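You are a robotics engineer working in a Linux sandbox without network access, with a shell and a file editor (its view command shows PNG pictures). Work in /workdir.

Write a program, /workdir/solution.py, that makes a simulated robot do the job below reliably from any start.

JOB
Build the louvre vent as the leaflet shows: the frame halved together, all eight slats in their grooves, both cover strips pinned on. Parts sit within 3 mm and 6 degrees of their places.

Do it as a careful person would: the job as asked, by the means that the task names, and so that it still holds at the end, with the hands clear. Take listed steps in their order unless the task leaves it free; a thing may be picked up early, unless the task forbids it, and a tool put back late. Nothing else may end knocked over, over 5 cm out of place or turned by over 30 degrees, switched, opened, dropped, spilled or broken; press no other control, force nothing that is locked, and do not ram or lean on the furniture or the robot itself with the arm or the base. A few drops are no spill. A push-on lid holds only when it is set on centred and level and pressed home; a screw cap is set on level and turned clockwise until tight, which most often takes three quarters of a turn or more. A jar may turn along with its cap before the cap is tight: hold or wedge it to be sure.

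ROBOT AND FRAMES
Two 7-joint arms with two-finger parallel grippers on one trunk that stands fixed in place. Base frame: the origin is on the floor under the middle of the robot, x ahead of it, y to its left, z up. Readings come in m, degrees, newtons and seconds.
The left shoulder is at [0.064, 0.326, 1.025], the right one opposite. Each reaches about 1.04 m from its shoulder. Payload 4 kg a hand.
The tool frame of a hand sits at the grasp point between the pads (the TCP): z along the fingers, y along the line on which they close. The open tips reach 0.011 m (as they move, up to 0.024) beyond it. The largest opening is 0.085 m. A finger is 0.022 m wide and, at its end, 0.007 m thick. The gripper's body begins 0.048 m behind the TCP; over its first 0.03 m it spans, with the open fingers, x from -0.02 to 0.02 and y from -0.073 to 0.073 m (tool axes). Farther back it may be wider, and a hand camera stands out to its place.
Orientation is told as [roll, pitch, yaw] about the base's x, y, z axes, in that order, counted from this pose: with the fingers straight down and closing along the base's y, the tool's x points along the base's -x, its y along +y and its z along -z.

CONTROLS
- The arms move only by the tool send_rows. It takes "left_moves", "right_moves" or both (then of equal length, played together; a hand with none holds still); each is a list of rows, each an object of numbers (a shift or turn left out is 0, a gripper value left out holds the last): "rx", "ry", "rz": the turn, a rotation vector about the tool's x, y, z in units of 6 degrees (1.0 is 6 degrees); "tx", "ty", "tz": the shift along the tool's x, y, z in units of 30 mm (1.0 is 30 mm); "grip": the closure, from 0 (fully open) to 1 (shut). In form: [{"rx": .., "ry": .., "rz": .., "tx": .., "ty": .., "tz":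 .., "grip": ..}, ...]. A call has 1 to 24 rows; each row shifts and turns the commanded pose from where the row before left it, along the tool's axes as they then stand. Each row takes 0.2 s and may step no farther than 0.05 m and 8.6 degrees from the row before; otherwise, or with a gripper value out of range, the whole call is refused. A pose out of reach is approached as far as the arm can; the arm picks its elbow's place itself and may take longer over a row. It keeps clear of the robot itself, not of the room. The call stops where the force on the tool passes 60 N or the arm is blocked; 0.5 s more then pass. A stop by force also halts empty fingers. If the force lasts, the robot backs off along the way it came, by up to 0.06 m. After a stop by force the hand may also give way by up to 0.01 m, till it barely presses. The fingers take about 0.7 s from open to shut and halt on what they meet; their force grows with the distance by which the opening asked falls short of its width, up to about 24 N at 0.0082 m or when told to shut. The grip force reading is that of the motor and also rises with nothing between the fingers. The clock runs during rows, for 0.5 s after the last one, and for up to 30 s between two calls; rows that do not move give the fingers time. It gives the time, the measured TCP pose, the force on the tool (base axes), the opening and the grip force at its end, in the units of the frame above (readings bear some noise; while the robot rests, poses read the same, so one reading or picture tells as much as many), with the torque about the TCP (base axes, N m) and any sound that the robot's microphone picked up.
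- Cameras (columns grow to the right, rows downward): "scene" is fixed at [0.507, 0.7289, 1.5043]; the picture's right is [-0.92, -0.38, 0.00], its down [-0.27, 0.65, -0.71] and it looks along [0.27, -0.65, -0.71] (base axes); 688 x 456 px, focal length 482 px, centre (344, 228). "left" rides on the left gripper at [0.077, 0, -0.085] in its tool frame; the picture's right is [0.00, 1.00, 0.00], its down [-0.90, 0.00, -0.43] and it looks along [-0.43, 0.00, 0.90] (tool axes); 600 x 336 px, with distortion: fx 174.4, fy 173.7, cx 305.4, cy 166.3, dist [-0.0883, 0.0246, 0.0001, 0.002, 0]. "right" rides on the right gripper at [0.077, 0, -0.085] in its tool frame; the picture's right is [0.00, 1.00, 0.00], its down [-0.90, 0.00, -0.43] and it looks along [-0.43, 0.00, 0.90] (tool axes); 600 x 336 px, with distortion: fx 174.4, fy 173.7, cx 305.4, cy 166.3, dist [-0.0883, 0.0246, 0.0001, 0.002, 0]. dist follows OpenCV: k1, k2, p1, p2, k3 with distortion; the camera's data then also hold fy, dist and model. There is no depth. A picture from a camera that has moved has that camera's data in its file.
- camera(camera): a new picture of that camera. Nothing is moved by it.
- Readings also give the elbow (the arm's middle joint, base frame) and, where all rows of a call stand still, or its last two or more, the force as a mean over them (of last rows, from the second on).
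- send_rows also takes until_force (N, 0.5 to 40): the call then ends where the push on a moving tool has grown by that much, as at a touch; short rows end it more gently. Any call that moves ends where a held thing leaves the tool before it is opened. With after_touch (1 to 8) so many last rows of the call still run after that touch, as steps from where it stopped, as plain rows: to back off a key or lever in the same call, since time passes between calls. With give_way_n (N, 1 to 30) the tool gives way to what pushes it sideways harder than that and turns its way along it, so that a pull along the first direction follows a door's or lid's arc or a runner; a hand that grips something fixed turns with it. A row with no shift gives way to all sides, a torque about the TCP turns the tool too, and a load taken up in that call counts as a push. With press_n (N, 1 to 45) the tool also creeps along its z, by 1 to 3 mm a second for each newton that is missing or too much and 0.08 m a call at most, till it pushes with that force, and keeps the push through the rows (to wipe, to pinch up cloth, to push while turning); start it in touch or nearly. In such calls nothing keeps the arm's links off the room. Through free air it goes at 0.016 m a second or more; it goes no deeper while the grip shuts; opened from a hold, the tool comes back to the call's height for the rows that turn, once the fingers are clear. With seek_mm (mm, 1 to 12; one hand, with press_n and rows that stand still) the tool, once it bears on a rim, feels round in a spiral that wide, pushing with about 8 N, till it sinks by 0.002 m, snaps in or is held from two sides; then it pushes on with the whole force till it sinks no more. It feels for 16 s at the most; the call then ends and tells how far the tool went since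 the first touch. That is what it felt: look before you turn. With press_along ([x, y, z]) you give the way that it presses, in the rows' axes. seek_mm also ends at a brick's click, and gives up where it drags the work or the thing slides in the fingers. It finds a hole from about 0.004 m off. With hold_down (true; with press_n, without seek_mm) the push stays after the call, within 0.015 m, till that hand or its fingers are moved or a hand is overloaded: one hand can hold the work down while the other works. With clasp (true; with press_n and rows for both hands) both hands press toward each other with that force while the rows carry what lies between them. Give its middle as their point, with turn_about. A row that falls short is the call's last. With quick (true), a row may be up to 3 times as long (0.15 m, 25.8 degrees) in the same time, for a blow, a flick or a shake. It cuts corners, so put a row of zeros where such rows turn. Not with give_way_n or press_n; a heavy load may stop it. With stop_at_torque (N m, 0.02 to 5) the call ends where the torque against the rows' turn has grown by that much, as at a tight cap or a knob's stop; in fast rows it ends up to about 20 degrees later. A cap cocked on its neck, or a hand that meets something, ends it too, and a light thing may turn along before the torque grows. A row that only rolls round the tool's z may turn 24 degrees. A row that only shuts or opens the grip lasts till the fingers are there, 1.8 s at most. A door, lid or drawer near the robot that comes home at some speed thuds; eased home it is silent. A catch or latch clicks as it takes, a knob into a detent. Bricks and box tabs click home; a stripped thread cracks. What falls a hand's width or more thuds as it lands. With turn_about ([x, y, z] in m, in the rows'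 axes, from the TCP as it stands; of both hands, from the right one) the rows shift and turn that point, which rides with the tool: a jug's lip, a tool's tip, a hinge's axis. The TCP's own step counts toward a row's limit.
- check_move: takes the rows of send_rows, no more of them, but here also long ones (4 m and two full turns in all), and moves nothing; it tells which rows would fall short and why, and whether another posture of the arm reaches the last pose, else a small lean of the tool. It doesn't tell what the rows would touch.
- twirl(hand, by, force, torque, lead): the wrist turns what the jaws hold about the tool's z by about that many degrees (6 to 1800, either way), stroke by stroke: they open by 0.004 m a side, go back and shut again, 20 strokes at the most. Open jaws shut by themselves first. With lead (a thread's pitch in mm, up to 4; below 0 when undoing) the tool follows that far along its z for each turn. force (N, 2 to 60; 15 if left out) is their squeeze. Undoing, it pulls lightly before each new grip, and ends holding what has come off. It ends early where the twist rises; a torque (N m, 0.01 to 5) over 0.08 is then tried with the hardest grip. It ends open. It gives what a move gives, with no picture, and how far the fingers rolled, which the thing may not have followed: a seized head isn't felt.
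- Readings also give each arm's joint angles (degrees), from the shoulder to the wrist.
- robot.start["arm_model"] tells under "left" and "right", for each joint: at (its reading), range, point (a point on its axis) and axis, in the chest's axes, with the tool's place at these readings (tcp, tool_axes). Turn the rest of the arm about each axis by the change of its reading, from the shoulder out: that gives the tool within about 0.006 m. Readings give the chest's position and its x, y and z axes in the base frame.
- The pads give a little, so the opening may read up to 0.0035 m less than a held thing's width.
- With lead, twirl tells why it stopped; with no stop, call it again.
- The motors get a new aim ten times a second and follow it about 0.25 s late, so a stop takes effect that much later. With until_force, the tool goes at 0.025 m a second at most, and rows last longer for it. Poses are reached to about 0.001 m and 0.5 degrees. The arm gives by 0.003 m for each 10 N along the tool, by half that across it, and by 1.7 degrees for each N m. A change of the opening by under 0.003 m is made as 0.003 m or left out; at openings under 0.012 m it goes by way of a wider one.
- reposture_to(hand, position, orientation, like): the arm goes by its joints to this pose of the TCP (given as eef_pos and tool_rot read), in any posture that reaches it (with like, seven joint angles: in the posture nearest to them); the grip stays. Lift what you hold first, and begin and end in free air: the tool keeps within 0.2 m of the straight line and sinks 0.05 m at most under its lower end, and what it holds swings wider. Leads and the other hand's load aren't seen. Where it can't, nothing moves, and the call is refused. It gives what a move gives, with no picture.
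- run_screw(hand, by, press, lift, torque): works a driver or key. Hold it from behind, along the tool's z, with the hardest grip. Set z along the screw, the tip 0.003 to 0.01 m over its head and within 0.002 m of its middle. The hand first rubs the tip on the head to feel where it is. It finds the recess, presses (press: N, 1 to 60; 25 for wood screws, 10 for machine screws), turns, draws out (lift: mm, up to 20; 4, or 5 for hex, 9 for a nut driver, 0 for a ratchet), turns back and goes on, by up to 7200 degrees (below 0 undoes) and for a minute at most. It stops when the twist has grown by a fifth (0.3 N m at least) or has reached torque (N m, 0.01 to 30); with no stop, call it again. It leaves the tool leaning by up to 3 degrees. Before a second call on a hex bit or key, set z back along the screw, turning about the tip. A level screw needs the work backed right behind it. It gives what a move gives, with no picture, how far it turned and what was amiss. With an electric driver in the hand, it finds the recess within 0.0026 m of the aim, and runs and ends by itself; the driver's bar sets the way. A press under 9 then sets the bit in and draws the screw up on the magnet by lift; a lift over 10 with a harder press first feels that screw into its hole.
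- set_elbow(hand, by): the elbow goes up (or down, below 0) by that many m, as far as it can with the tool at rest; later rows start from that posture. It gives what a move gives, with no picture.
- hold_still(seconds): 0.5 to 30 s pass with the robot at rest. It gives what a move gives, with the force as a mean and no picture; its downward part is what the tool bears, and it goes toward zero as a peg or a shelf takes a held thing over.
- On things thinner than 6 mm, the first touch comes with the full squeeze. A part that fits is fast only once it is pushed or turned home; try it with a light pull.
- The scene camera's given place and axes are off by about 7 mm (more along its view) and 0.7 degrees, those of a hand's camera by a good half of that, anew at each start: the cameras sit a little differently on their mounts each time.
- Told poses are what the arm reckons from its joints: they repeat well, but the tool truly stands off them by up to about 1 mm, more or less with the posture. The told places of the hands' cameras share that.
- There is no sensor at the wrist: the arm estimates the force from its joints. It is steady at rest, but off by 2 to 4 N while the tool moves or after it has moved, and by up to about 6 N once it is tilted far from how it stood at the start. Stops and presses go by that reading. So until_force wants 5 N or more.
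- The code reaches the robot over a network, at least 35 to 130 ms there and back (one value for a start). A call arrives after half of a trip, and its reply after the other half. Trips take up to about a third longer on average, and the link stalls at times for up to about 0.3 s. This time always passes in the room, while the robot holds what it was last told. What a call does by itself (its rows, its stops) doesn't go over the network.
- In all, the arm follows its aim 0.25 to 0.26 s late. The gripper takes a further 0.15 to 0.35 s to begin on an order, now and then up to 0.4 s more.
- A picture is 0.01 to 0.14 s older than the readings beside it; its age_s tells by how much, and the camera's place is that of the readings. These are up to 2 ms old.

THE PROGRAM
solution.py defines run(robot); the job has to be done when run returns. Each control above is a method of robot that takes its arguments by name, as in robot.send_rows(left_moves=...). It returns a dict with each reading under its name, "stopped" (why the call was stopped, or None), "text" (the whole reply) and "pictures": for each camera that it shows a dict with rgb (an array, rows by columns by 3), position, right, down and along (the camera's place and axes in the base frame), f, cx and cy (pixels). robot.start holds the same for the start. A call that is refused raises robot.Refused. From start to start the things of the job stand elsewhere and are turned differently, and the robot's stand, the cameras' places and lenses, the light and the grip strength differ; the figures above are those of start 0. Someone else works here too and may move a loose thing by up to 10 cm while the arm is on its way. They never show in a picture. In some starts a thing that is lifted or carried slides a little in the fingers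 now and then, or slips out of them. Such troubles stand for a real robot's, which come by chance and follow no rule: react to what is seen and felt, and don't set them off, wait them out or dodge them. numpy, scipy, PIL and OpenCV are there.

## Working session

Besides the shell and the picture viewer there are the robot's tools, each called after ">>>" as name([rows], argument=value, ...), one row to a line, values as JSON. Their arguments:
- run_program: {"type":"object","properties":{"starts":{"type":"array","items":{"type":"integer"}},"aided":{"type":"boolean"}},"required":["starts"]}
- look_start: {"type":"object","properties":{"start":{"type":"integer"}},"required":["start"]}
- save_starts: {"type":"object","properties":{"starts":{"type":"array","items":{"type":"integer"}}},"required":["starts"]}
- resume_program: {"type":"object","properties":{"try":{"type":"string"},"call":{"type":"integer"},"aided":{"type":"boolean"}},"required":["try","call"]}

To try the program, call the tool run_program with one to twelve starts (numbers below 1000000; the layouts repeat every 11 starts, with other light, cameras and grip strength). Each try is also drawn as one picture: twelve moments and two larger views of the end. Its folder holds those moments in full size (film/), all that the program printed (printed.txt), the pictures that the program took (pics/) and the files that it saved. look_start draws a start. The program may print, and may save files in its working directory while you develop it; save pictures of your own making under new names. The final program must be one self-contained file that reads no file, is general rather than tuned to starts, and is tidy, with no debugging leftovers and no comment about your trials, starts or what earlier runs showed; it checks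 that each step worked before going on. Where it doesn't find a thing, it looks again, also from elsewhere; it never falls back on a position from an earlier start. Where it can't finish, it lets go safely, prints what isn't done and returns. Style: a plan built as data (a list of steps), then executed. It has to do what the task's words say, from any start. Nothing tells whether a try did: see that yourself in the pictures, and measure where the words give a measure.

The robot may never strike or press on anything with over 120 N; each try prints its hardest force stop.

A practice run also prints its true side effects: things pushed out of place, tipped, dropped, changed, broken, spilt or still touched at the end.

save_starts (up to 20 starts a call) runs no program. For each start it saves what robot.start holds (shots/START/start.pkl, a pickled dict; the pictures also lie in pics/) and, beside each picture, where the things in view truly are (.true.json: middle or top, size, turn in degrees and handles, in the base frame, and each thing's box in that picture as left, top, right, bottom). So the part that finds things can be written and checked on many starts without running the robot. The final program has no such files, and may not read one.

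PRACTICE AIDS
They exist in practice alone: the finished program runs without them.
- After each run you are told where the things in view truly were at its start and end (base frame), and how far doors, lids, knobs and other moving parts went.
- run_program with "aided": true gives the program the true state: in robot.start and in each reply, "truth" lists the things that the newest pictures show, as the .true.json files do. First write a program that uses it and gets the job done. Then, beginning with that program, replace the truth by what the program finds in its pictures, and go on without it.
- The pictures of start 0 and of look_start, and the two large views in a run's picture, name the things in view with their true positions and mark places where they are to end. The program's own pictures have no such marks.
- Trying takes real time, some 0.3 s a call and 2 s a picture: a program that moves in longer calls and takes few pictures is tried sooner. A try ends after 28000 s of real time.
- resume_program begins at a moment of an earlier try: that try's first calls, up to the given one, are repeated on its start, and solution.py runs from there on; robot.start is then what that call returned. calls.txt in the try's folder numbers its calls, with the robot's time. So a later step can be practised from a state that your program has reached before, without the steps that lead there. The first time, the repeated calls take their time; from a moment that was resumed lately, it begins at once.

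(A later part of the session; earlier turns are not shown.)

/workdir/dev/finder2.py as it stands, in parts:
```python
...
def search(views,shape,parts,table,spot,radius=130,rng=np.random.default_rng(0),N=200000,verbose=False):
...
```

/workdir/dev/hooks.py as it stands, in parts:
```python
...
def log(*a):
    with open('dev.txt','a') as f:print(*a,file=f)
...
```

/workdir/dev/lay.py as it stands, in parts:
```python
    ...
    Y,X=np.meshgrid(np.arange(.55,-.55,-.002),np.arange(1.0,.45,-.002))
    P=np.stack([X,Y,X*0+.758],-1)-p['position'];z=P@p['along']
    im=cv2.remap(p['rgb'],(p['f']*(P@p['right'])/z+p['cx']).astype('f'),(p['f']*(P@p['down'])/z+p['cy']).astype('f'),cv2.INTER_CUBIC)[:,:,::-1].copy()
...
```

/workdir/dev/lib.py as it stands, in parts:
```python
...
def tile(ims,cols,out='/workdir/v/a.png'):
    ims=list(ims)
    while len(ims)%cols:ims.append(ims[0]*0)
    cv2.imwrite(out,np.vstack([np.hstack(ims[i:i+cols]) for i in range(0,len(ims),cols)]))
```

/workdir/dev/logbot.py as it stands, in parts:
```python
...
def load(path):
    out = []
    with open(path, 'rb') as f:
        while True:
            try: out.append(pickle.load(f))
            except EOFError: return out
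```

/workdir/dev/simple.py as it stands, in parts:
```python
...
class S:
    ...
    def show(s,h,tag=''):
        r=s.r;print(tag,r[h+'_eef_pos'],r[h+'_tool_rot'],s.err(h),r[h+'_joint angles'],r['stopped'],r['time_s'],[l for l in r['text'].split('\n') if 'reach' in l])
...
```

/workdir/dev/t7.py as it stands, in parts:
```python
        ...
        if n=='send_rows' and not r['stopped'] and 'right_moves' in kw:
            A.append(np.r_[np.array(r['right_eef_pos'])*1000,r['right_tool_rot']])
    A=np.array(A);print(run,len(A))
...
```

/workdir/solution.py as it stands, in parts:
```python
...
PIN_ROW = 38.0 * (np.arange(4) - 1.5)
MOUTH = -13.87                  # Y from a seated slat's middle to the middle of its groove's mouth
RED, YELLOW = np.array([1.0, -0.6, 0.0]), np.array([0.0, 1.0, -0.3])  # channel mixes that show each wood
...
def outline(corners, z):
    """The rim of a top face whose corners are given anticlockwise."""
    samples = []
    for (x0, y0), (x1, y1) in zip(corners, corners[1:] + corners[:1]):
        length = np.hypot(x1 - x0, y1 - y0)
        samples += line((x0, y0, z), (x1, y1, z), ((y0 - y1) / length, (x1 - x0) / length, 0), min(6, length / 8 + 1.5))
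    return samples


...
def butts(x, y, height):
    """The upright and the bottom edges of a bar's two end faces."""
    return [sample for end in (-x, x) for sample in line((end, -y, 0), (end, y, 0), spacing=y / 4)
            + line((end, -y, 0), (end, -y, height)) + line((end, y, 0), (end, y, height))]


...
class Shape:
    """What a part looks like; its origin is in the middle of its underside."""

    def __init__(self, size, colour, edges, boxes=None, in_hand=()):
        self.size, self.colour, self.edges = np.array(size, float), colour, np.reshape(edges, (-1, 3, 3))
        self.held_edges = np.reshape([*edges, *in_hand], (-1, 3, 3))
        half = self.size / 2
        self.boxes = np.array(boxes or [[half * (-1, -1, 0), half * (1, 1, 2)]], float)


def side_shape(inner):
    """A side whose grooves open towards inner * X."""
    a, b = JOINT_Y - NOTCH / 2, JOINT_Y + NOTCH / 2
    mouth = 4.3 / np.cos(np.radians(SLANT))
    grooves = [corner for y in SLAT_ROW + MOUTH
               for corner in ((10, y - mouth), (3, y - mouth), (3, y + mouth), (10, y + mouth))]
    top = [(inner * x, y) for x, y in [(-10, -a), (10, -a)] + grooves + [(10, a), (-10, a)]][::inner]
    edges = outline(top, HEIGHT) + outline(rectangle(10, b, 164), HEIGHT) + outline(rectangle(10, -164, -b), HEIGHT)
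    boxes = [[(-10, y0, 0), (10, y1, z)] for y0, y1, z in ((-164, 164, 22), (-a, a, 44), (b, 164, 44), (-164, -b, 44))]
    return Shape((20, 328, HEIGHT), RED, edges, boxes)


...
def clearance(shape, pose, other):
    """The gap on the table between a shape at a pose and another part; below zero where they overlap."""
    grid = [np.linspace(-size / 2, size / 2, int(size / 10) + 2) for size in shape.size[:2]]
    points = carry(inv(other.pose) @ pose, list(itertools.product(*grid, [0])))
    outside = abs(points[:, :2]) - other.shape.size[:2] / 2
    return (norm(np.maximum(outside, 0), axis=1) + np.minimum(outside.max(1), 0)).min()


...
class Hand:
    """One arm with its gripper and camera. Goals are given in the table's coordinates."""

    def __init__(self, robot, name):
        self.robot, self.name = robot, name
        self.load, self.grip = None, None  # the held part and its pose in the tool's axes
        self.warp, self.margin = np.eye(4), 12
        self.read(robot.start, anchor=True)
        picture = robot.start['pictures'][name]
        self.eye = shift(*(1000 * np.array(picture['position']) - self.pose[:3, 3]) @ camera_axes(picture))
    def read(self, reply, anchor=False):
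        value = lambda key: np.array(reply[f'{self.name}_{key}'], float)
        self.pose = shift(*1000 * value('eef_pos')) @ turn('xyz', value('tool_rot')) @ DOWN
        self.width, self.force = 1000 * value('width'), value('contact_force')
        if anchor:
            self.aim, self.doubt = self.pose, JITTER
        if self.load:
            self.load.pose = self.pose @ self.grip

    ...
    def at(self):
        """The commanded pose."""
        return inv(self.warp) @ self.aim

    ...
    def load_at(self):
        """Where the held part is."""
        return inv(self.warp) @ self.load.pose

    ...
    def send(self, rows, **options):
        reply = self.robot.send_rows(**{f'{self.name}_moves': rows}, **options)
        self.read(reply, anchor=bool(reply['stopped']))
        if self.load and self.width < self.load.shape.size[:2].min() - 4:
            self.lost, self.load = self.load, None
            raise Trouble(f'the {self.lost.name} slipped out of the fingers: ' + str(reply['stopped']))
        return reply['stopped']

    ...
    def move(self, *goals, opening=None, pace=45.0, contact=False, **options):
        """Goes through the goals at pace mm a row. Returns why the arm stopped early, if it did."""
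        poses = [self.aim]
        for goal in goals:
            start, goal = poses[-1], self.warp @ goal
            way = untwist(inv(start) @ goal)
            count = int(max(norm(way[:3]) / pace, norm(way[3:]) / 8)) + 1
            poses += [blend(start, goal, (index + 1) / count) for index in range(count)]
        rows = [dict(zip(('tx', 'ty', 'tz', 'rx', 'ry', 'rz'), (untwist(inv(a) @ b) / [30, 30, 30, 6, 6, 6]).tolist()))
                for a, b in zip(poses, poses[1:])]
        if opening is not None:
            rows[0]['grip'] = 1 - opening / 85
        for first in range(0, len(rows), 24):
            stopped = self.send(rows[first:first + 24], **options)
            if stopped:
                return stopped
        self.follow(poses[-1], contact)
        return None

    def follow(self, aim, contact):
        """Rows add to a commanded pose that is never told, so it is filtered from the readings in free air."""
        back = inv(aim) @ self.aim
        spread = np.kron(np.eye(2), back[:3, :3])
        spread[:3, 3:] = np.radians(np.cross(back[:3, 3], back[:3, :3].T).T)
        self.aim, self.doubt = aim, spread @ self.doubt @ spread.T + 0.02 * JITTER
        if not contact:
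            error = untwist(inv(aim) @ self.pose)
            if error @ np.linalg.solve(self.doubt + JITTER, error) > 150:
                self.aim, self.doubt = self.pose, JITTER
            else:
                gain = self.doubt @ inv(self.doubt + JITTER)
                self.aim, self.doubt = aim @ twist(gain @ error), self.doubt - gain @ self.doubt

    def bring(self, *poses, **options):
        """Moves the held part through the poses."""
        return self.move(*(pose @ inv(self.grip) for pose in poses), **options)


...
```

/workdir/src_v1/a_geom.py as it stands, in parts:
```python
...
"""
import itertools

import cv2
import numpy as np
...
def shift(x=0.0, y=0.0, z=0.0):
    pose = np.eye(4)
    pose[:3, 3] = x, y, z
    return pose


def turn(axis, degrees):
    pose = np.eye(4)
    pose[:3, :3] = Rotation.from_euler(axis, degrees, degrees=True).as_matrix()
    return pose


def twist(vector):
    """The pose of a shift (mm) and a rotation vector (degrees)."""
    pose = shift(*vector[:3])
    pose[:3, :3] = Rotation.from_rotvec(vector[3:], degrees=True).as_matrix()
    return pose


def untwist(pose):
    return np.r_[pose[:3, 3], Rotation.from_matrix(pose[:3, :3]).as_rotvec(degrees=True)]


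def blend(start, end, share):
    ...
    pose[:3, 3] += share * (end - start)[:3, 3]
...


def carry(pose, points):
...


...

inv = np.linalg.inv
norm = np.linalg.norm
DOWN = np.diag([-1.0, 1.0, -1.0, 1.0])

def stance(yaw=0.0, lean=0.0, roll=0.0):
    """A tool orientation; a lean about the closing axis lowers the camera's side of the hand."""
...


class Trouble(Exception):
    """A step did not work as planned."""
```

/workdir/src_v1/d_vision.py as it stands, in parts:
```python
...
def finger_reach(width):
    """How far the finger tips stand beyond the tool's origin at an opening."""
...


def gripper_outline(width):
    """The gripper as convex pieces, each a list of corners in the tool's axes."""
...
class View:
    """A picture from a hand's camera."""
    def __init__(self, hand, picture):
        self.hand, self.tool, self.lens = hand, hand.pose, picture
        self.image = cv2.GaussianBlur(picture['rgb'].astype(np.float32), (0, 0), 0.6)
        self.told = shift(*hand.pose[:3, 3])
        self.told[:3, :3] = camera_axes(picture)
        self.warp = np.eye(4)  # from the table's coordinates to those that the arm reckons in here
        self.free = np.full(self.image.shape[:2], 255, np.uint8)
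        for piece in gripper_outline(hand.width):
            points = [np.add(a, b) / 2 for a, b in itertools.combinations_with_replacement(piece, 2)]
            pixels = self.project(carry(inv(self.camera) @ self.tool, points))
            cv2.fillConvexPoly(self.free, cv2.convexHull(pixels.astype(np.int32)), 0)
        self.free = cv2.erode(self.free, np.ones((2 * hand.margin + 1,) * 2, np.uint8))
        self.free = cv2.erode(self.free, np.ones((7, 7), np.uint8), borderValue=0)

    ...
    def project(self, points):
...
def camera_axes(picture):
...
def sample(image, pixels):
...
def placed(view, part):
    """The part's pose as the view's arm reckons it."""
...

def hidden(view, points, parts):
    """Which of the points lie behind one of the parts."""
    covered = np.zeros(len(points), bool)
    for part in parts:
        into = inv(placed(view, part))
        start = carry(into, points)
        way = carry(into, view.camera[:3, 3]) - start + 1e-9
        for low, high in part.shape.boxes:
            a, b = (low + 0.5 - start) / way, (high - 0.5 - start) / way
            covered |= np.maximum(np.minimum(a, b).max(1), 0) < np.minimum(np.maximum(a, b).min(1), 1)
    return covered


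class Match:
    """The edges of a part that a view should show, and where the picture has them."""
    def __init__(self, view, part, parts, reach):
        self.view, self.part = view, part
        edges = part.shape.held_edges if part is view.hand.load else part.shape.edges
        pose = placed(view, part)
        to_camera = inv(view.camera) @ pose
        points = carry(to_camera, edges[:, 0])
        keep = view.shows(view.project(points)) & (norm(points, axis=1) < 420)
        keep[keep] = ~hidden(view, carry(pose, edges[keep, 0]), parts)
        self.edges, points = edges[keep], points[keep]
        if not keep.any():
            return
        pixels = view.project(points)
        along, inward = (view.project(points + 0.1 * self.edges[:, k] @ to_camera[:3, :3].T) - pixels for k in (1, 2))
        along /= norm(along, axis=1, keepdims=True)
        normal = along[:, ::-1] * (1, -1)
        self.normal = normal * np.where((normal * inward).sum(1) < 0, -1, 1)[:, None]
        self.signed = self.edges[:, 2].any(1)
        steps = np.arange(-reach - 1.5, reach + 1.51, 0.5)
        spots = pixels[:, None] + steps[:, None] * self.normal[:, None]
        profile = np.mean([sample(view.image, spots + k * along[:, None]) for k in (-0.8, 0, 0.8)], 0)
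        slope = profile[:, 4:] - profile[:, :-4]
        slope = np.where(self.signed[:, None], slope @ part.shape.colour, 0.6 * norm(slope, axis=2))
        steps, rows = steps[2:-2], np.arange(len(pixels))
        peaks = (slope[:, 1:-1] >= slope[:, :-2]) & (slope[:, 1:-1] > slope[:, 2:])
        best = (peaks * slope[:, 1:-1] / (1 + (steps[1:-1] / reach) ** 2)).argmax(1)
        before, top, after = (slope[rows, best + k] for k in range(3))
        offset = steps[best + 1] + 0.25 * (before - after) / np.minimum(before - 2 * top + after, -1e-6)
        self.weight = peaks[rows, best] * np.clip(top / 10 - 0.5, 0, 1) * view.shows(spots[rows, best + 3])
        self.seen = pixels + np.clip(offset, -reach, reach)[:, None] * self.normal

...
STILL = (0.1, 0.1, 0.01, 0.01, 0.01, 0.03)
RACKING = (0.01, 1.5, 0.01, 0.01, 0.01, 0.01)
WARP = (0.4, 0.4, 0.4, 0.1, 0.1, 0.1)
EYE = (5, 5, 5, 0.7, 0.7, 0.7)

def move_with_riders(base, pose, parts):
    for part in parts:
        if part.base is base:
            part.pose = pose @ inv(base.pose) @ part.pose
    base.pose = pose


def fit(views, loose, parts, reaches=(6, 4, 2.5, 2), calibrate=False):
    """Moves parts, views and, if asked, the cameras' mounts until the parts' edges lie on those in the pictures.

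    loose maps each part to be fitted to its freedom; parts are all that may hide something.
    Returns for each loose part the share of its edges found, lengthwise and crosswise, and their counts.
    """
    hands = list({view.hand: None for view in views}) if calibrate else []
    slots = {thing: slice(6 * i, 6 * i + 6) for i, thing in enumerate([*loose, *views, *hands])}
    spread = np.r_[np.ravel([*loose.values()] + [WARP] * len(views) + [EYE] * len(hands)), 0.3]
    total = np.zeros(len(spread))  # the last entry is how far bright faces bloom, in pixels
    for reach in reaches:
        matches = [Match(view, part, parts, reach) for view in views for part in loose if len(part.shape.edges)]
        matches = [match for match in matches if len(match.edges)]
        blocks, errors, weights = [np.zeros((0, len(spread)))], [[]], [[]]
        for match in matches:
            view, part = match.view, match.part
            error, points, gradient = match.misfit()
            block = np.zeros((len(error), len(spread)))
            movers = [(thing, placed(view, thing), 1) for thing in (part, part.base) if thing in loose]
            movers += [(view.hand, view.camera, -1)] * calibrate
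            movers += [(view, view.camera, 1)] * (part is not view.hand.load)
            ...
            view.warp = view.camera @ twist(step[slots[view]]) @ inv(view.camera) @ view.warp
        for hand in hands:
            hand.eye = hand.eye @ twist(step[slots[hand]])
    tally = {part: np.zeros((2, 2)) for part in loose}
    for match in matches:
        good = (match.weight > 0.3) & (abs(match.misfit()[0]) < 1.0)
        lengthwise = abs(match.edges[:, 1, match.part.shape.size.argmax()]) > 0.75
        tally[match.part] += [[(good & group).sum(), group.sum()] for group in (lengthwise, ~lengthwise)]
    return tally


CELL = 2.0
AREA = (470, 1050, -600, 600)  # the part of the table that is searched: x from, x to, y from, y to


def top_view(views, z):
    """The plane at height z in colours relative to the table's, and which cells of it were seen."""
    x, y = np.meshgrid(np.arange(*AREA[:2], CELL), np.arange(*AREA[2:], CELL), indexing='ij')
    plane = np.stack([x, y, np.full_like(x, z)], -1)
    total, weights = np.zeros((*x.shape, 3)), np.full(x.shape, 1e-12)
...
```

```bash
cd /workdir; cat dev/exp9.py | head -40; grep -h "move left" runs/015_start4/dev.txt | awk 'length($0)>0' | python -c "
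import sys,re,numpy as np
E=[]
for l in sys.stdin:
    m=re.search(r'err \[(.*?)\]',l);E.append([float(x) for x in m[1].split()])
E=np.array(E);E=E[abs(E[:,:3]).max(1)<2.5];print(len(E),E.std(0).round(2),np.percentile(abs(E),[90,99,100],axis=0).round(2))"; grep -rh "check_move\|every row" runs/01[6-9]*/dev.txt runs/01[6-9]*/printed.txt | head -5 | cut -c1-400; ls runs/019_start4 | head -50
```

```text
def run(robot):
    j=resumed(robot,'/workdir/runs/015_start4/state0209.pkl');hand=j.left
    tr=lambda:[(t['centre'],t['tilt']) for t in j.robot.last['truth'] if 'pin' in t['name']]
    k=0
    for depth,lean in((8,20),(13,20),(16,20),(13,0)):
        for off in(0,1,-1,.5):
            pin=j.pins[2+k%2];k+=1
            G=grasp(PIN,0,off,depth,0,lean);j.stand_pins()
            j.pick(hand,pin,G,24);a=tr();p=hand.at;hand.move(shift(z=30)@p,pace=10)
            log('PICK',depth,lean,off,a,tr(),hand.width);j.debug(hand)
            if off==0 and depth==13 and lean==0:
                hand.move(shift(z=80)@p,shift(600,100,860)@stance(0,0));j.debug(hand)
                c=carry(hand.load.pose,(0,0,15))
                j.right.move(shift(*c)@stance(90,-0)@turn('y',0)@shift(0,0,0)@inv(shift(0,0,0)) if False else shift(c[0],c[1]-150,c[2]+120)@stance(-90,-55),opening=85)
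                j.right.move(shift(*c)@stance(-90,-55)@shift(-77,0,85)@shift(z=-135));j.debug(j.right)
                j.right.move(shift(c[0],c[1]-150,c[2]+120)@stance(-90,-55));j.park(j.right)
                hand.move(shift(z=80)@p,shift(z=30)@p)
            hand.move(shift(z=3)@p,pace=5,contact=True);j.release(hand,24);hand.move(shift(z=40)@hand.at)
100 [0.5  0.55 0.52 0.14 0.13 0.14] [[0.9  1.03 0.96 0.24 0.21 0.2 ]
 [1.3  1.39 1.88 0.31 0.32 0.28]
 [1.37 1.76 1.92 0.33 0.5  0.33]]
{'stopped': None, 'text': 'every row is in reach', 'every row is in reach': '', 'truth': [{'name': 'far vent side', 'centre': [0.731, 0.037, 0.762], 'size': [0.328, 0.02, 0.044], 'yaw': -95.0, 'tilt': 0, 'foot_top_z': [0.74, 0.784]}, {'name': 'near vent side', 'centre': [0.571, 0.051, 0.762], 'size': [0.328, 0.02, 0.044], 'yaw': -95.0, 'tilt': 0, 'foot_top_z': [0.74, 0.784]}, {'name': 'vent end', 
{'stopped': None, 'text': 'every row is in reach', 'every row is in reach': '', 'truth': [{'name': 'far vent side', 'centre': [0.731, 0.037, 0.762], 'size': [0.328, 0.02, 0.044], 'yaw': -95.0, 'tilt': 0, 'foot_top_z': [0.74, 0.784]}, {'name': 'near vent side', 'centre': [0.571, 0.051, 0.762], 'size': [0.328, 0.02, 0.044], 'yaw': -95.0, 'tilt': 0, 'foot_top_z': [0.74, 0.784]}, {'name': 'vent end', 
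calls.txt
dev.txt
film
film.png
fit0211.jpg
fit0216.jpg
fit0221.jpg
fit0226.jpg
fit0231.jpg
fit0236.jpg
fit0241.jpg
fit0246.jpg
fit0251.jpg
fit0256.jpg
fit0261.jpg
fit0266.jpg
fit0271.jpg
fit0276.jpg
fit0281.jpg
fit0286.jpg
fit0291.jpg
fit0296.jpg
fit0301.jpg
fit0306.jpg
fit0311.jpg
fit0316.jpg
fit0321.jpg
fit0326.jpg
fit0331.jpg
fit0336.jpg
fit0338.jpg
fit0341.jpg
fit0349.jpg
fit0354.jpg
fit0359.jpg
fit0364.jpg
fit0369.jpg
fit0374.jpg
log.pkl
pics
printed.txt
solution.py
```

```bash
cd /workdir; python - <<'E'
import re
s=open('src/a_geom.py').read()
s=s.replace('''import itertools

import cv2''','''import functools
import itertools
from collections import namedtuple

import cv2''')
s=s.replace('''inv = np.linalg.inv
''','''def tilt(pose):
    return np.degrees(np.arccos(np.clip(pose[2, 2], -1, 1)))


inv = np.linalg.inv
''')
open('src/a_geom.py','w').write(s)
E
cat > src/b_parts.py <<'E'


# ---------------------------------------------------------------- parts

HEIGHT = 44.0                   # of the frame
JOINT_X, JOINT_Y = 80.0, 140.0  # the four halving joints and pin holes
NOTCH = 20.6
SLANT = 35.0
SLAT_ROW = 29.0 * (np.arange(8) - 3.5)
PIN_ROW = 38.0 * (np.arange(4) - 1.5)
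MOUTH = -13.87                  # Y from a seated slat's middle to the middle of its groove's mouth
RACK_FLOOR, BLOCK_FLOOR = 7.5, 10.0
RED, YELLOW = np.array([1.0, -0.6, 0.0]), np.array([0.0, 1.0, -0.3])  # channel mixes that show each wood


def line(start, end, inward=(0, 0, 0), spacing=4.0):
    """Samples of an edge as rows of point, tangent and, where it rims a bright face, the way into that face."""
    start, way = np.array(start, float), np.subtract(end, start)
    count = max(2, round(norm(way) / spacing))
    margin = min(2.5 / norm(way), 0.38)
    return [[start + share * way, way / norm(way), inward] for share in np.linspace(margin, 1 - margin, count)]


def outline(corners, z):
    """The rim of a top face whose corners are given anticlockwise."""
    samples = []
    for (x0, y0), (x1, y1) in zip(corners, corners[1:] + corners[:1]):
        length = np.hypot(x1 - x0, y1 - y0)
        samples += line((x0, y0, z), (x1, y1, z), ((y0 - y1) / length, (x1 - x0) / length, 0), min(6, length / 8 + 1.5))
    return samples


def rectangle(x, y0, y1):
    return [(-x, y0), (x, y0), (x, y1), (-x, y1)]


def butts(x, y, height):
    """The upright and the bottom edges of a bar's two end faces."""
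    return [sample for end in (-x, x) for sample in line((end, -y, 0), (end, y, 0), spacing=y / 4)
            + line((end, -y, 0), (end, -y, height)) + line((end, y, 0), (end, y, height))]


def compass(count):
    angles = np.arange(count) * 2 * np.pi / count
    return np.c_[np.cos(angles), np.sin(angles), 0 * angles]


def hole(x, y, z, radius):
    return [[(x, y, z) + radius * out, np.cross(UP, out), out] for out in compass(12)]


def box_skin(boxes):
    """Samples of the boxes' outer faces and edges: rows of point, two normals (alike on a face) and area or length."""
    rows = []
    for low, high in boxes:
        counts = np.maximum(np.round((high - low) / 10), 1)
        inner = [low[k] + (np.arange(counts[k]) + 0.5) * (high - low)[k] / counts[k] for k in range(3)]
        for signs in itertools.product((-1, 0, 1), repeat=3):
            normals = np.diag(signs)[np.nonzero(signs)]
            if len(normals) in (1, 2):
                size = np.prod(((high - low) / counts)[np.equal(signs, 0)])
                points = itertools.product(*[(inner[k], [high[k]], [low[k]])[sign] for k, sign in enumerate(signs)])
                rows += [[*point, *normals[0], *normals[-1], size] for point in points]
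    rows = np.array(rows)
    point, a, b = rows[:, :3], rows[:, 3:6], rows[:, 6:9]
    inside = lambda spot: ((boxes[:, 0] < spot[:, None]) & (spot[:, None] < boxes[:, 1])).all(2).any(1)
    return rows[~inside(point + 0.2 * a - 0.1 * b) & ~inside(point + 0.2 * b - 0.1 * a)]


def round_skin(radius, low, high, lids):
    """The same for an upright cylinder; lids holds -1 and 1 for those of its end faces that show."""
    rows, arc, ways = [], radius * np.pi / 6, compass(24)
    heights = np.arange(low + 3, high, 6.5)
    for index in range(0, 24, 2):
        out, rim = ways[index], radius * ways[index]
        for z in heights:
            rows += [[*rim + z * UP, *out, *out, 6.5 * arc], [*rim + z * UP, *ways[index - 1], *ways[index + 1], 6.5]]
        for lid in lids:
            middle = UP * (high if lid > 0 else low)
            rows += [[*middle + rim, *out, *lid * UP, arc], [*middle + 0.6 * rim, *lid * UP, *lid * UP, arc * radius / 2]]
    return np.array(rows)


class Shape:
    """What a part looks like; its origin is in the middle of its underside.

    tint is log(red / green) and log(green / blue), less the table's. flips names the axes about which half a turn
    leaves it the same. axes lies in its middle, with X along its length.
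    """

    def __init__(self, size, colour, tint, edges=(), boxes=None, in_hand=(), flips='', skin=None):
        self.size, self.colour, self.tint = np.array(size, float), colour, tint
        self.edges, self.held_edges = np.reshape(edges, (-1, 3, 3)), np.reshape([*edges, *in_hand], (-1, 3, 3))
        bounds = self.size / 2 * [(-1, -1, 0), (1, 1, 2)]
        self.boxes, self.corners = np.array(boxes or [bounds], float), list(itertools.product(*bounds.T))
        self.skin = box_skin(self.boxes) if skin is None else skin
        middle = shift(z=self.size[2] / 2)
        self.axes = middle @ (np.eye(4), turn('z', 90), turn('y', 90))[self.size.argmax()]
        self.flips = [np.eye(4)] + [middle @ turn(axis, 180) @ inv(middle) for axis in flips]


RED_WOOD, PALE_WOOD = (0.2, 0.135), (0.03, 0.17)


def side_shape(inner):
    """A side whose grooves open towards inner * X."""
    a, b = JOINT_Y - NOTCH / 2, JOINT_Y + NOTCH / 2
    mouth = 4.3 / np.cos(np.radians(SLANT))
    grooves = [corner for y in SLAT_ROW + MOUTH
               for corner in ((10, y - mouth), (3, y - mouth), (3, y + mouth), (10, y + mouth))]
    top = [(inner * x, y) for x, y in [(-10, -a), (10, -a)] + grooves + [(10, a), (-10, a)]][::inner]
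    edges = outline(top, HEIGHT) + outline(rectangle(10, b, 164), HEIGHT) + outline(rectangle(10, -164, -b), HEIGHT)
    spans = (-164, -b, 44), (-b, -a, 22), (-a, a, 44), (a, b, 22), (b, 164, 44)
    return Shape((20, 328, HEIGHT), RED, RED_WOOD, edges, [[(-10, y0, 0), (10, y1, z)] for y0, y1, z in spans])


def end_shape():
    a, b = JOINT_X - NOTCH / 2, JOINT_X + NOTCH / 2
    edges = outline(rectangle(104, -10, 10), HEIGHT) + hole(JOINT_X, 0, HEIGHT, 4.2) + hole(-JOINT_X, 0, HEIGHT, 4.2)
    spans = (-104, -b, 0), (-b, -a, 22), (-a, a, 0), (a, b, 22), (b, 104, 0)
    boxes = [[(x0, -10, z), (x1, 10, HEIGHT)] for x0, x1, z in spans]
    return Shape((208, 20, HEIGHT), RED, RED_WOOD, edges, boxes, butts(104, 10, HEIGHT), 'z')


def pin_shape():
    """In the hand, which closes along its Y, the camera sees the shank's flanks and the rim of its tip."""
    flanks = [sample for side in (-1, 1) for sample in line((0, 3.75 * side, 0), (0, 3.75 * side, 18), (0, -side, 0), 2)]
    tip = [[3.3 * out, np.cross(UP, out), UP] for out in compass(24) if abs(out[0]) > 0.6]
    return Shape((16, 16, 38), YELLOW, (-0.04, 0.28), (), [[(-7, -7, 26), (7, 7, 38)], [(-3, -3, 0), (3, 3, 26)]],
                 flanks + tip, skin=np.r_[round_skin(8, 26, 38, (-1, 1)), round_skin(3.75, 0, 26, (-1,))])


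FAR_SIDE, NEAR_SIDE, END, PIN = side_shape(-1), side_shape(1), end_shape(), pin_shape()
STRIP = Shape((26, 328, 12), YELLOW, PALE_WOOD, outline(rectangle(13, -164, 164), 12)
              + hole(0, JOINT_Y, 12, 4.3) + hole(0, -JOINT_Y, 12, 4.3), flips='xyz')
SLAT = Shape((152, 8, 42), YELLOW, (-0.03, 0.17), outline(rectangle(76, -4, 4), 42), in_hand=butts(76, 4, 42), flips='xyz')
BLOCK = Shape((48, 152, 20), YELLOW, PALE_WOOD, outline(rectangle(24, -76, 76), 20))
RACK = Shape((96, 236, 22), RED, (0.12, 0.12), boxes=[[(-48, -118, 0), (48, 118, RACK_FLOOR)]] + [
    [(-48, max(y - 10, -118), 0), (48, min(y + 10, 118), 22)] for y in 29.0 * np.arange(-4, 5)])
FRAME = Shape((208, 328, HEIGHT), RED, RED_WOOD)
SEAT = shift(z=24.2) @ turn('x', SLANT) @ shift(z=-21)  # of a slat, from a bar that spans the sides at its middle


class Part:
    def __init__(self, name, shape, pose=None):
        self.name, self.shape, self.pose = name, shape, pose
        self.base = None     # the part that it moves with
        self.astray = False  # whether it has to be searched for


def move_with_riders(base, pose, parts):
    for part in parts:
        if part.base is base:
            part.pose = pose @ inv(base.pose) @ part.pose
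    base.pose = pose


def clearance(shape, pose, other):
    """The gap on the table between a shape at a pose and another part; below zero where they overlap."""
    grid = [np.linspace(-size / 2, size / 2, int(size / 10) + 2) for size in shape.size[:2]]
    points = carry(inv(other.pose) @ pose, list(itertools.product(*grid, [0])))
    outside = abs(points[:, :2]) - other.shape.size[:2] / 2
    return (norm(np.maximum(outside, 0), axis=1) + np.minimum(outside.max(1), 0)).min()


def gaps(points, parts, table):
    """How far each point is from the table and the parts, up to 10 mm; below zero inside them."""
    least = np.minimum(points[:, 2] - table, 10)
    for part in parts:
        local = carry(inv(part.pose), points)
        near = (abs(local - part.shape.axes[:3, 3]) < part.shape.size / 2 + 10).all(1)
        if near.any():
            spots, boxes = local[near, None], part.shape.boxes
            least[near] = np.minimum(least[near], np.maximum(boxes[:, 0] - spots, spots - boxes[:, 1]).max(2).min(1))
    return least
E
sed -i 's/^DOWN = np.diag(\[-1.0, 1.0, -1.0, 1.0\])/UP = np.array([0.0, 0.0, 1.0])\nDOWN = np.diag([-1.0, 1.0, -1.0, 1.0])/' src/a_geom.py
python - <<'E'
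s=open('/workdir/src/d_vision.py').read()
s=s.replace('''def move_with_riders(base, pose, parts):
    for part in parts:
        if part.base is base:
            part.pose = pose @ inv(base.pose) @ part.pose
    base.pose = pose


''','')
s=s.replace('''        self.hand, self.tool, self.lens = hand, hand.pose, picture
''','''        self.hand, self.tool, self.lens = hand, hand.pose, picture
        self.held = [Part('', hand.load.shape, hand.load.pose)] if hand.load else []
''')
s=s.replace('''RACKING = (0.01, 1.5, 0.01, 0.01, 0.01, 0.01)
''','''RACKING = (0.1, 0.6, 0.01, 0.01, 0.01, 0.03)
JOINTED = (0.3, 0.4, 0.01, 0.01, 0.01, 0.3)
''')
s=s.replace('''        matches = [Match(view, part, parts, reach) for view in views for part in loose if len(part.shape.edges)]
''','''        matches = [Match(view, part, parts, reach) for view in views for part in loose if len(shown_edges(view, part))]
''')
s=s.replace('''        edges = part.shape.held_edges if part is view.hand.load else part.shape.edges
        pose = placed(view, part)
''','''        edges, pose = shown_edges(view, part), placed(view, part)
''')
s=s.replace('''def hidden(view, points, parts):''','''def shown_edges(view, part):
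    return part.shape.held_edges if part is view.hand.load else part.shape.edges


def hidden(view, points, parts):''')
s=s.replace('''    Returns for each loose part the share of its edges found, lengthwise and crosswise, and their counts.
''','''    Returns for each loose part how many of its lengthwise and crosswise edge samples were found and were in view.
''')
s=s.replace('''    return tally


CELL''','''    return tally


def confirmed(tally):
    (long_found, long_shown), (cross_found, cross_shown) = tally
    return long_found >= max(6, 0.6 * long_shown) and cross_found >= 0.5 * cross_shown


# ---------------------------------------------------------------- finding parts that stand upright

CELL''')
open('/workdir/src/d_vision.py','w').write(s)
E
cat > src/d_wsearch.py <<'E'


# ---------------------------------------------------------------- finding a part however it lies

def cast(view, parts, table):
    """For each pixel, how far its ray runs and the number of the face that it meets: three to a part, -1 for the table."""
    lens, (rows, columns) = view.lens, view.free.shape
    pixels = np.dstack(np.meshgrid(np.arange(columns), np.arange(rows))).reshape(-1, 1, 2).astype(np.float32)
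    matrix = np.array([[lens['f'], 0, lens['cx']], [0, lens['fy'], lens['cy']], [0, 0, 1]])
    camera = inv(view.warp) @ view.camera
    rays = np.c_[cv2.undistortPoints(pixels, matrix, np.array(lens['dist']))[:, 0], np.ones(len(pixels))] @ camera[:3, :3].T
    rays /= norm(rays, axis=1, keepdims=True)
    far, face = (table - camera[2, 3]) / np.minimum(rays[:, 2], -1e-3), np.full(len(rays), -1)
    for index, part in enumerate(parts):
        start, way = carry(inv(part.pose), camera[:3, 3])[:, None], (rays @ part.pose[:3, :3] + 1e-9).T.copy()
        for low, high in part.shape.boxes:
            a, b = (low[:, None] - start) / way, (high[:, None] - start) / way
            enter = np.minimum(a, b)
            depth = enter.max(0)
            hit = (depth > 0) & (depth < np.maximum(a, b).min(0)) & (depth < far - 1e-3)
            far[hit], face[hit] = depth[hit], 3 * index + enter[:, hit].argmax(0)
    return far.reshape(rows, columns), face.reshape(rows, columns)


class Clues:
    """What in a view speaks for a missing part: its colour and edges where the known parts don't explain them."""

    def __init__(self, view, shape, known, table):
        self.view, known = view, known + view.held
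        far, face = cast(view, known, table)
        self.far = np.where(view.free > 0, far, 0)
        logs = np.log(cv2.GaussianBlur(view.image, (0, 0), 0.7) + 4)
        tint = logs[..., :2] - logs[..., 1:]
        tint -= np.median(tint[(view.free > 0) & (face < 0) & (far < max(350, np.percentile(far[face < 0], 40)))], 0)
        expected = np.array([part.shape.tint for part in known] + [(0, 0)])[face // 3]
        dx, dy = (cv2.Sobel(np.dstack([logs[..., 1], 2.5 * tint]), -1, k, 1 - k) / 8 for k in (1, 0))
        grain = np.dstack([(dx * dx - dy * dy).sum(2), (2 * dx * dy).sum(2)])  # edges by twice their direction
        power = norm(grain, axis=2)
        grain *= (power / (cv2.dilate(power, np.ones((3, 3))) + 0.03 ** 2) ** 2)[..., None]
        colour = np.tanh((np.square(tint - expected).sum(2) - np.square(tint - shape.tint).sum(2)) / 0.012)
        explained = cv2.morphologyEx((face + 1).astype(np.uint8), cv2.MORPH_GRADIENT, np.ones((3, 3))) > 0
        self.layers = np.dstack([colour - 0.6 * norm(grain, axis=2), grain * np.where(explained, 0.3, 1)[..., None]])
        self.maps = None

    def soften(self, blur):
        soft = cv2.GaussianBlur(self.layers, (0, 0), blur) * (1, 0.5 + blur, 0.5 + blur)
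        self.maps = np.dstack([self.far, soft]).astype(np.float32)

    def score(self, poses, skin):
        """How much speaks for the skin at each pose, and how much would at the best."""
        into, skin = (inv(self.view.camera) @ self.view.warp @ poses).astype(np.float32), skin.astype(np.float32)
        turned = lambda vectors: vectors @ into[:, :3, :3].transpose(0, 2, 1)
        points = turned(skin[:, :3]) + into[:, None, :3, 3]
        distance, pixels = norm(points, axis=2), self.view.project(points)
        a, b = (-(turned(skin[:, k:k + 3]) * points).sum(2) / distance for k in (3, 6))
        far, colour, cosine, sine = np.moveaxis(sample(self.maps, pixels), 2, 0)
        tangent = np.cross(skin[:, 3:6], skin[:, 6:9])
        edge = tangent.any(1)
        rounded = edge & (norm(tangent, axis=1) < 0.9)  # such edges show only as outlines
        weight = np.where(rounded, a * b < 0, np.maximum(a, b) > 0) * (distance < far + 4) * skin[:, 9]
        dx, dy = np.moveaxis(self.view.project(points[:, edge] + turned(tangent[edge])) - pixels[:, edge], 2, 0)
        weight[:, ~edge] *= 0.12 * a[:, ~edge]
        weight[:, edge] *= np.hypot(dx, dy) / norm(tangent[edge], axis=1)
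        colour[:, edge] = ((dy * dy - dx * dx) * cosine[:, edge] - 2 * dx * dy * sine[:, edge]) / (dx * dx + dy * dy + 1e-9) - 0.2
        return (weight * colour).sum(1), weight.sum(1)


def guess_poses(shape, spots, table, upright, rng):
    """Random ways for the shape to lie at the spots, as poses of its middle axes."""
    count = len(spots)
    plain = rng.random((3, count)) < [[0.5], [0.8], [0.4]]
    angles = np.c_[np.where(plain[0], 90 * rng.integers(4, size=count), rng.uniform(0, 360, count)),
                   rng.normal(0, np.where(plain[1], 6, 60 if shape is PIN else 15)), rng.uniform(0, 360, count)]
    poses = np.tile(np.eye(4), (count, 1, 1))
    poses[:, :3, :3] = Rotation.from_euler('xyz', angles * ((0, 0, 1) if upright else 1), degrees=True).as_matrix()
    poses[:, :2, 3] = spots
    half = abs(shape.size @ shape.axes[:3, :3]) / 2
    poses[:, 2, 3] = table + abs(poses[:, 2, :3]) @ half + np.where(plain[2] | upright, 0, rng.uniform(0, 56, count))
    return poses


def search(views, shape, known, table, spots, rng, upright=False):
    """The likeliest pose of a shape about the spots, and the share of what could speak for it that does."""
    clues = [Clues(view, shape, known, table) for view in views]
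    skin = np.c_[carry(inv(shape.axes), shape.skin[:, :3]), shape.skin[:, 3:6] @ shape.axes[:3, :3],
                 shape.skin[:, 6:9] @ shape.axes[:3, :3], shape.skin[:, 9]]
    some = lambda count: skin[rng.permutation(len(skin))[:count]]

    def rate(poses, rows, solid=False):
        batches = np.array_split(poses, len(poses) // 2000 + 1)
        scores = np.concatenate([sum(clue.score(batch, rows)[0] for clue in clues) for batch in batches])
        if solid:
            points = rows[:, :3] @ poses[:, :3, :3].transpose(0, 2, 1) + poses[:, None, :3, 3]
            sunk = np.maximum(-0.7 - gaps(points.reshape(-1, 3), known, table), 0).reshape(len(poses), -1)
            scores -= 0.05 * len(clues) * np.minimum(sunk, 5) @ rows[:, 9]
        return scores

    poses = guess_poses(shape, spots, table, upright, rng)
    stride = np.array([8, 4, 0, 0, 0, 2] if upright else [4, 4, 4, 0, 12, 12] if shape is PIN else [8, 4, 4, 12, 3, 3])
    for clue in clues:
        clue.soften(4)
    poses = poses[np.argsort(-rate(poses, some(40)))[:4000]]
    for blur, keep, tries, step in ((4, 120, 12, 1), (2, 30, 25, 0.5), (1, 6, 60, 0.25), (0.6, 2, 120, 0.1)):
        for clue in clues:
            clue.soften(blur)
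        rows, kept = some(round(250 / blur)), []
        for pose in poses[np.argsort(-rate(poses, rows, blur < 4))]:
            if len(kept) < keep and all(abs(pose - other)[:3].dot([20, 20, 20, 1]).max() > 8 * step for other in kept):
                kept.append(pose)
        poses = np.array(kept)
        for _ in range(8):
            size = len(poses), tries, 6
            steps = step * stride * rng.normal(size=size) * rng.choice([0, 0.4, 1.2], size) * (np.arange(tries) > 0)[:, None]
            changes = np.tile(np.eye(4), (len(poses) * tries, 1, 1))
            changes[:, :3, 3] = steps.reshape(-1, 6)[:, :3]
            changes[:, :3, :3] = Rotation.from_rotvec(steps.reshape(-1, 6)[:, 3:], degrees=True).as_matrix()
            trials = np.repeat(poses, tries, 0) @ changes
            scores = rate(trials, rows, blur < 4).reshape(size[:2])
            poses = trials.reshape(-1, tries, 4, 4)[np.arange(len(poses)), scores.argmax(1)]
    best = poses[[scores.max(1).argmax()]]
    found, possible = np.sum([clue.score(best, skin) for clue in clues], 0)[:, 0]
    return best[0] @ inv(shape.axes), found / (possible + 0.2 * shape.size.sum() * len(clues))
E
cat > src/e_hand.py <<'E'


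# ---------------------------------------------------------------- hands

WRIST = 309.0  # from the tool's origin back to the wrist
REACH = 715.0  # from shoulder to wrist, with some to spare
JITTER = np.diag(np.square([0.33] * 3 + [0.16] * 3))  # of the arm about its commanded pose


@functools.lru_cache(None)
def gripper_points(width):
    """Points on the gripper, its camera and the wrist in the tool's axes."""
    points = []
    for index, piece in enumerate(gripper_outline(width)):
        spacing, half, profile = (4.0, 7.0, 10.0)[min(index // 2, 2)], piece[-1][0], np.array(piece[:4])
        for start, end in zip(profile, np.roll(profile, 1, 0)):
            for point in np.linspace(start, end, int(norm(end - start) / spacing) + 1, endpoint=False):
                points += [(x, *point[1:]) for x in np.linspace(-half, half, int(2 * half / spacing) + 2)]
    points += itertools.product(range(50, 101, 12), range(-24, 25, 12), (-74, -94, -114))
    points += [48 * out - z * UP for out in compass(16) for z in range(100, 320, 20)]
    return np.array(points)


class Hand:
    """One arm with its gripper and camera. Goals are given in the table's coordinates."""

    def __init__(self, robot, name):
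        self.robot, self.name, self.side = robot, name, 1 if name == 'left' else -1
        self.load, self.grip = None, None  # the held part and its pose in the tool's axes
        self.warp, self.margin = np.eye(4), 12
        self.read(robot.start, anchor=True)
        picture = robot.start['pictures'][name]
        self.eye = shift(*(1000 * np.array(picture['position']) - self.pose[:3, 3]) @ camera_axes(picture))

    def read(self, reply, anchor=False):
        value = lambda key: np.array(reply[f'{self.name}_{key}'], float)
        self.pose = shift(*1000 * value('eef_pos')) @ turn('xyz', value('tool_rot')) @ DOWN
        self.width, self.force = 1000 * value('width'), value('contact_force')
        if anchor:
            self.aim, self.doubt = self.pose, JITTER
        if self.load:
            self.load.pose = self.pose @ self.grip

    @property
    def at(self):
        """The commanded pose."""
        return inv(self.warp) @ self.aim

    @property
    def load_at(self):
        """Where the held part is."""
        return inv(self.warp) @ self.load.pose

    def stretch(self, tool):
        return norm(carry(tool, (0, 0, -WRIST)) - (60, 330 * self.side, 1025))

    def yaw(self, tool):
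        """The heading of the closing axis, counted the way that the wrist can turn."""
        return self.side * ((self.side * np.degrees(np.arctan2(-tool[0, 1], tool[1, 1])) + 70) % 360 - 70)

    def reaches(self, tool):
        return 330 < self.stretch(tool) < REACH and -35 < self.side * self.yaw(tool) < 250

    def rows(self, goals, pace, swing):
        """Rows through the goals, of pace mm and swing degrees at the most, and the pose that they end at."""
        poses = [self.aim]
        for goal in goals:
            start, goal = poses[-1], self.warp @ goal
            way = untwist(inv(start) @ goal)
            count = int(max(norm(way[:3]) / pace, norm(way[3:]) / swing)) + 1
            poses += [blend(start, goal, (index + 1) / count) for index in range(count)]
        return [dict(zip(('tx', 'ty', 'tz', 'rx', 'ry', 'rz'), (untwist(inv(a) @ b) / [30, 30, 30, 6, 6, 6]).tolist()))
                for a, b in zip(poses, poses[1:])], poses[-1]

    def can_follow(self, goals):
        rows, _ = self.rows(goals, 400, 80)
        try:
            return 'every row is in reach' in self.robot.check_move(**{f'{self.name}_moves': rows})['text']
        except self.robot.Refused:
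            return False

    def view(self):
        return View(self, self.robot.camera(camera=self.name)['pictures'][self.name])

    def reposture(self, goal, like):
        angles = Rotation.from_matrix((goal @ DOWN)[:3, :3]).as_euler('xyz', degrees=True)
        self.read(self.robot.reposture_to(hand=self.name, position=(goal[:3, 3] / 1000).tolist(),
                                          orientation=angles.tolist(), like=list(like)), anchor=True)

    def send(self, rows, **options):
        reply = self.robot.send_rows(**{f'{self.name}_moves': rows}, **options)
        self.read(reply, anchor=bool(reply['stopped']))
        if self.load and (self.width < 3 or 'left the tool' in str(reply['stopped'])):
            part, self.load = self.load, None
            part.astray = True
            raise Trouble(f'the {part.name} slipped out of the fingers')
        return reply['stopped']

    def fingers(self, opening):
        self.send([{'grip': 1 - opening / 85}])

    def take(self, part, grip):
        self.load, self.grip = part, grip
        part.pose, part.base = self.pose @ grip, None

    def release(self, play):
        """Opens the fingers by so many mm."""
        self.load.pose, self.load = self.load_at, None
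        self.fingers(min(self.width + play, 85))

    def move(self, *goals, opening=None, pace=45.0, contact=False, **options):
        """Goes through the goals at pace mm a row. Returns why the arm stopped early, if it did."""
        rows, end = self.rows(goals, pace, 8)
        if opening is not None:
            rows[0]['grip'] = 1 - opening / 85
        for first in range(0, len(rows), 24):
            stopped = self.send(rows[first:first + 24], **options)
            if stopped:
                return stopped
        self.follow(end, contact)
        return None

    def follow(self, aim, contact):
        """Rows add to a commanded pose that is never told, so it is filtered from the readings in free air."""
        back = inv(aim) @ self.aim
        spread = np.kron(np.eye(2), back[:3, :3])
        spread[:3, 3:] = np.radians(np.cross(back[:3, 3], back[:3, :3].T).T)
        self.aim, self.doubt = aim, spread @ self.doubt @ spread.T + 0.02 * JITTER
        if not contact:
            error = untwist(inv(aim) @ self.pose)
            if error @ np.linalg.solve(self.doubt + JITTER, error) > 150:
                self.aim, self.doubt = self.pose, JITTER
            else:
                gain = self.doubt @ inv(self.doubt + JITTER)
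                self.aim, self.doubt = aim @ twist(gain @ error), self.doubt - gain @ self.doubt

    def bring(self, *poses, **options):
        """Moves the held part through the poses."""
        return self.move(*(pose @ inv(self.grip) for pose in poses), **options)

    def short_of(self, goal, way):
        """How far the tool stands short of the goal along a way."""
        return (goal - inv(self.warp) @ self.pose)[:3, 3] @ way / norm(way)

    def feel(self, goal, step=2.0):
        """Goes to the goal in steps. Returns by how many mm something that it met keeps it short, else 0.

        The arm yields so softly that a touch shows in its lag long before it shows in the force.
        """
        start = self.at
        way = (goal - start)[:3, 3]
        for share in np.linspace(0, 1, int(norm(way) / step) + 2)[1:]:
            aim = blend(start, goal, share)
            if self.move(aim, contact=True) or self.short_of(aim, way) > 1.6:
                return max(self.short_of(goal, way), 0.1)
        return 0.0
E
cat > src/e_pinch.py <<'E'


# ---------------------------------------------------------------- grasps

def grasp(shape, x, y, depth, yaw, lean):
    """A tool pose in a part's axes with the finger tips that deep under its top."""
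    return shift(x, y, shape.size[2] - depth) @ stance(yaw, lean) @ shift(z=-24)


def fingertip(spot, yaw, lean, lowest=True):
    """The tool pose that puts the lowest edge of the shut finger tips at the spot, or else their foremost edge."""
    return spot @ stance(yaw, lean) @ shift(np.copysign(11, -lean if lowest else lean), 0, -24)


# For a part that stands upright: the grasp and the opening to come with.
USUAL = {END: (grasp(END, -15, 0, 20, 0, 28), 30), SLAT: (grasp(SLAT, -20, 0, 12, 0, 28), 16),
         STRIP: (grasp(STRIP, 0, -12, 5.5, -90, -24), 40), PIN: (grasp(PIN, 0, 0, 15, 0, 20), 26)}

# One way to take a part: the tool's pose in its axes before and after the fingers shut, its width and the opening.
Pinch = namedtuple('Pinch', 'merit approach hold width opening')


def slack(grip):
    """The ways, in its own axes, in which a pinched part can slide and turn between the pads."""
    across = abs(grip[1, :3]) > 0.7
    return np.r_[~across, across]


def bar_pinches(shape, pose):
    """The ways to pinch a bar from above, across its thickness or its height, squarely or askew.

    Taken askew by its narrow faces it turns square in the fingers; taken by its wide ones it stays as it lies.
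    """
    size = abs(shape.size @ shape.axes[:3, :3]).round()
    for square, skew in itertools.product(range(0, 360, 90), range(-45, 46, 15)):
        across, deep = size[:0:-1] if square % 180 else size[1:]
        inset, sine, cosine = min(deep / 2, 6), np.sin(np.radians(abs(skew))), np.cos(np.radians(skew))
        face = shape.axes @ turn('x', square) @ shift(z=deep / 2 - inset)
        askew, stays = face @ turn('x', skew), abs(skew) > np.degrees(np.arctan2(deep, across))
        if tilt(pose @ askew) > 52 or (stays and abs(skew) > 30):
            continue
        span = across * cosine + 2 * inset * sine
        for lean, yaw, overlap in itertools.product((-28, -14, 0, 14, 28), (0, 180), (3.5, 5, 6.5, 9, 12)):
            corner = 11 * np.sin(np.radians(abs(lean)))
            depth = overlap - corner + across / 2 * sine - inset * cosine
            tool = shift(z=-depth) @ stance(yaw, lean) @ shift(z=-finger_reach(across))
            for x, margin in itertools.product(range(-60, 61, 15), (3.5, 8)):
                merit = 0.7 * min(overlap - corner / 2, 9) - 0.06 * abs(skew) - abs(x) * size.prod() / 2e6
                approach = askew @ shift(x) @ tool
                yield Pinch(merit, approach, approach if stays else face @ shift(x) @ tool,
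                            span if stays else across, round(span + 2 * margin))


def pin_pinches(pose):
    """The ways to pinch a pin's head, with the camera on its -X side or, past upright, over the head."""
    for azimuth, lean in itertools.product(range(0, 360, 12), (50, 35, 20, 0, -30, -45, -60, -70, -80, -90)):
        for beyond, opening in itertools.product((2, 3.5, 5, 7), (22, 30)):
            tool = shift(z=32) @ stance(azimuth, lean) @ shift(z=beyond - 24)
            if tilt(pose @ tool) > 130:
                yield Pinch(0.8 * beyond - 0.01 * abs(lean), tool, tool, 16, opening)
E
```

```text
(no output)
```

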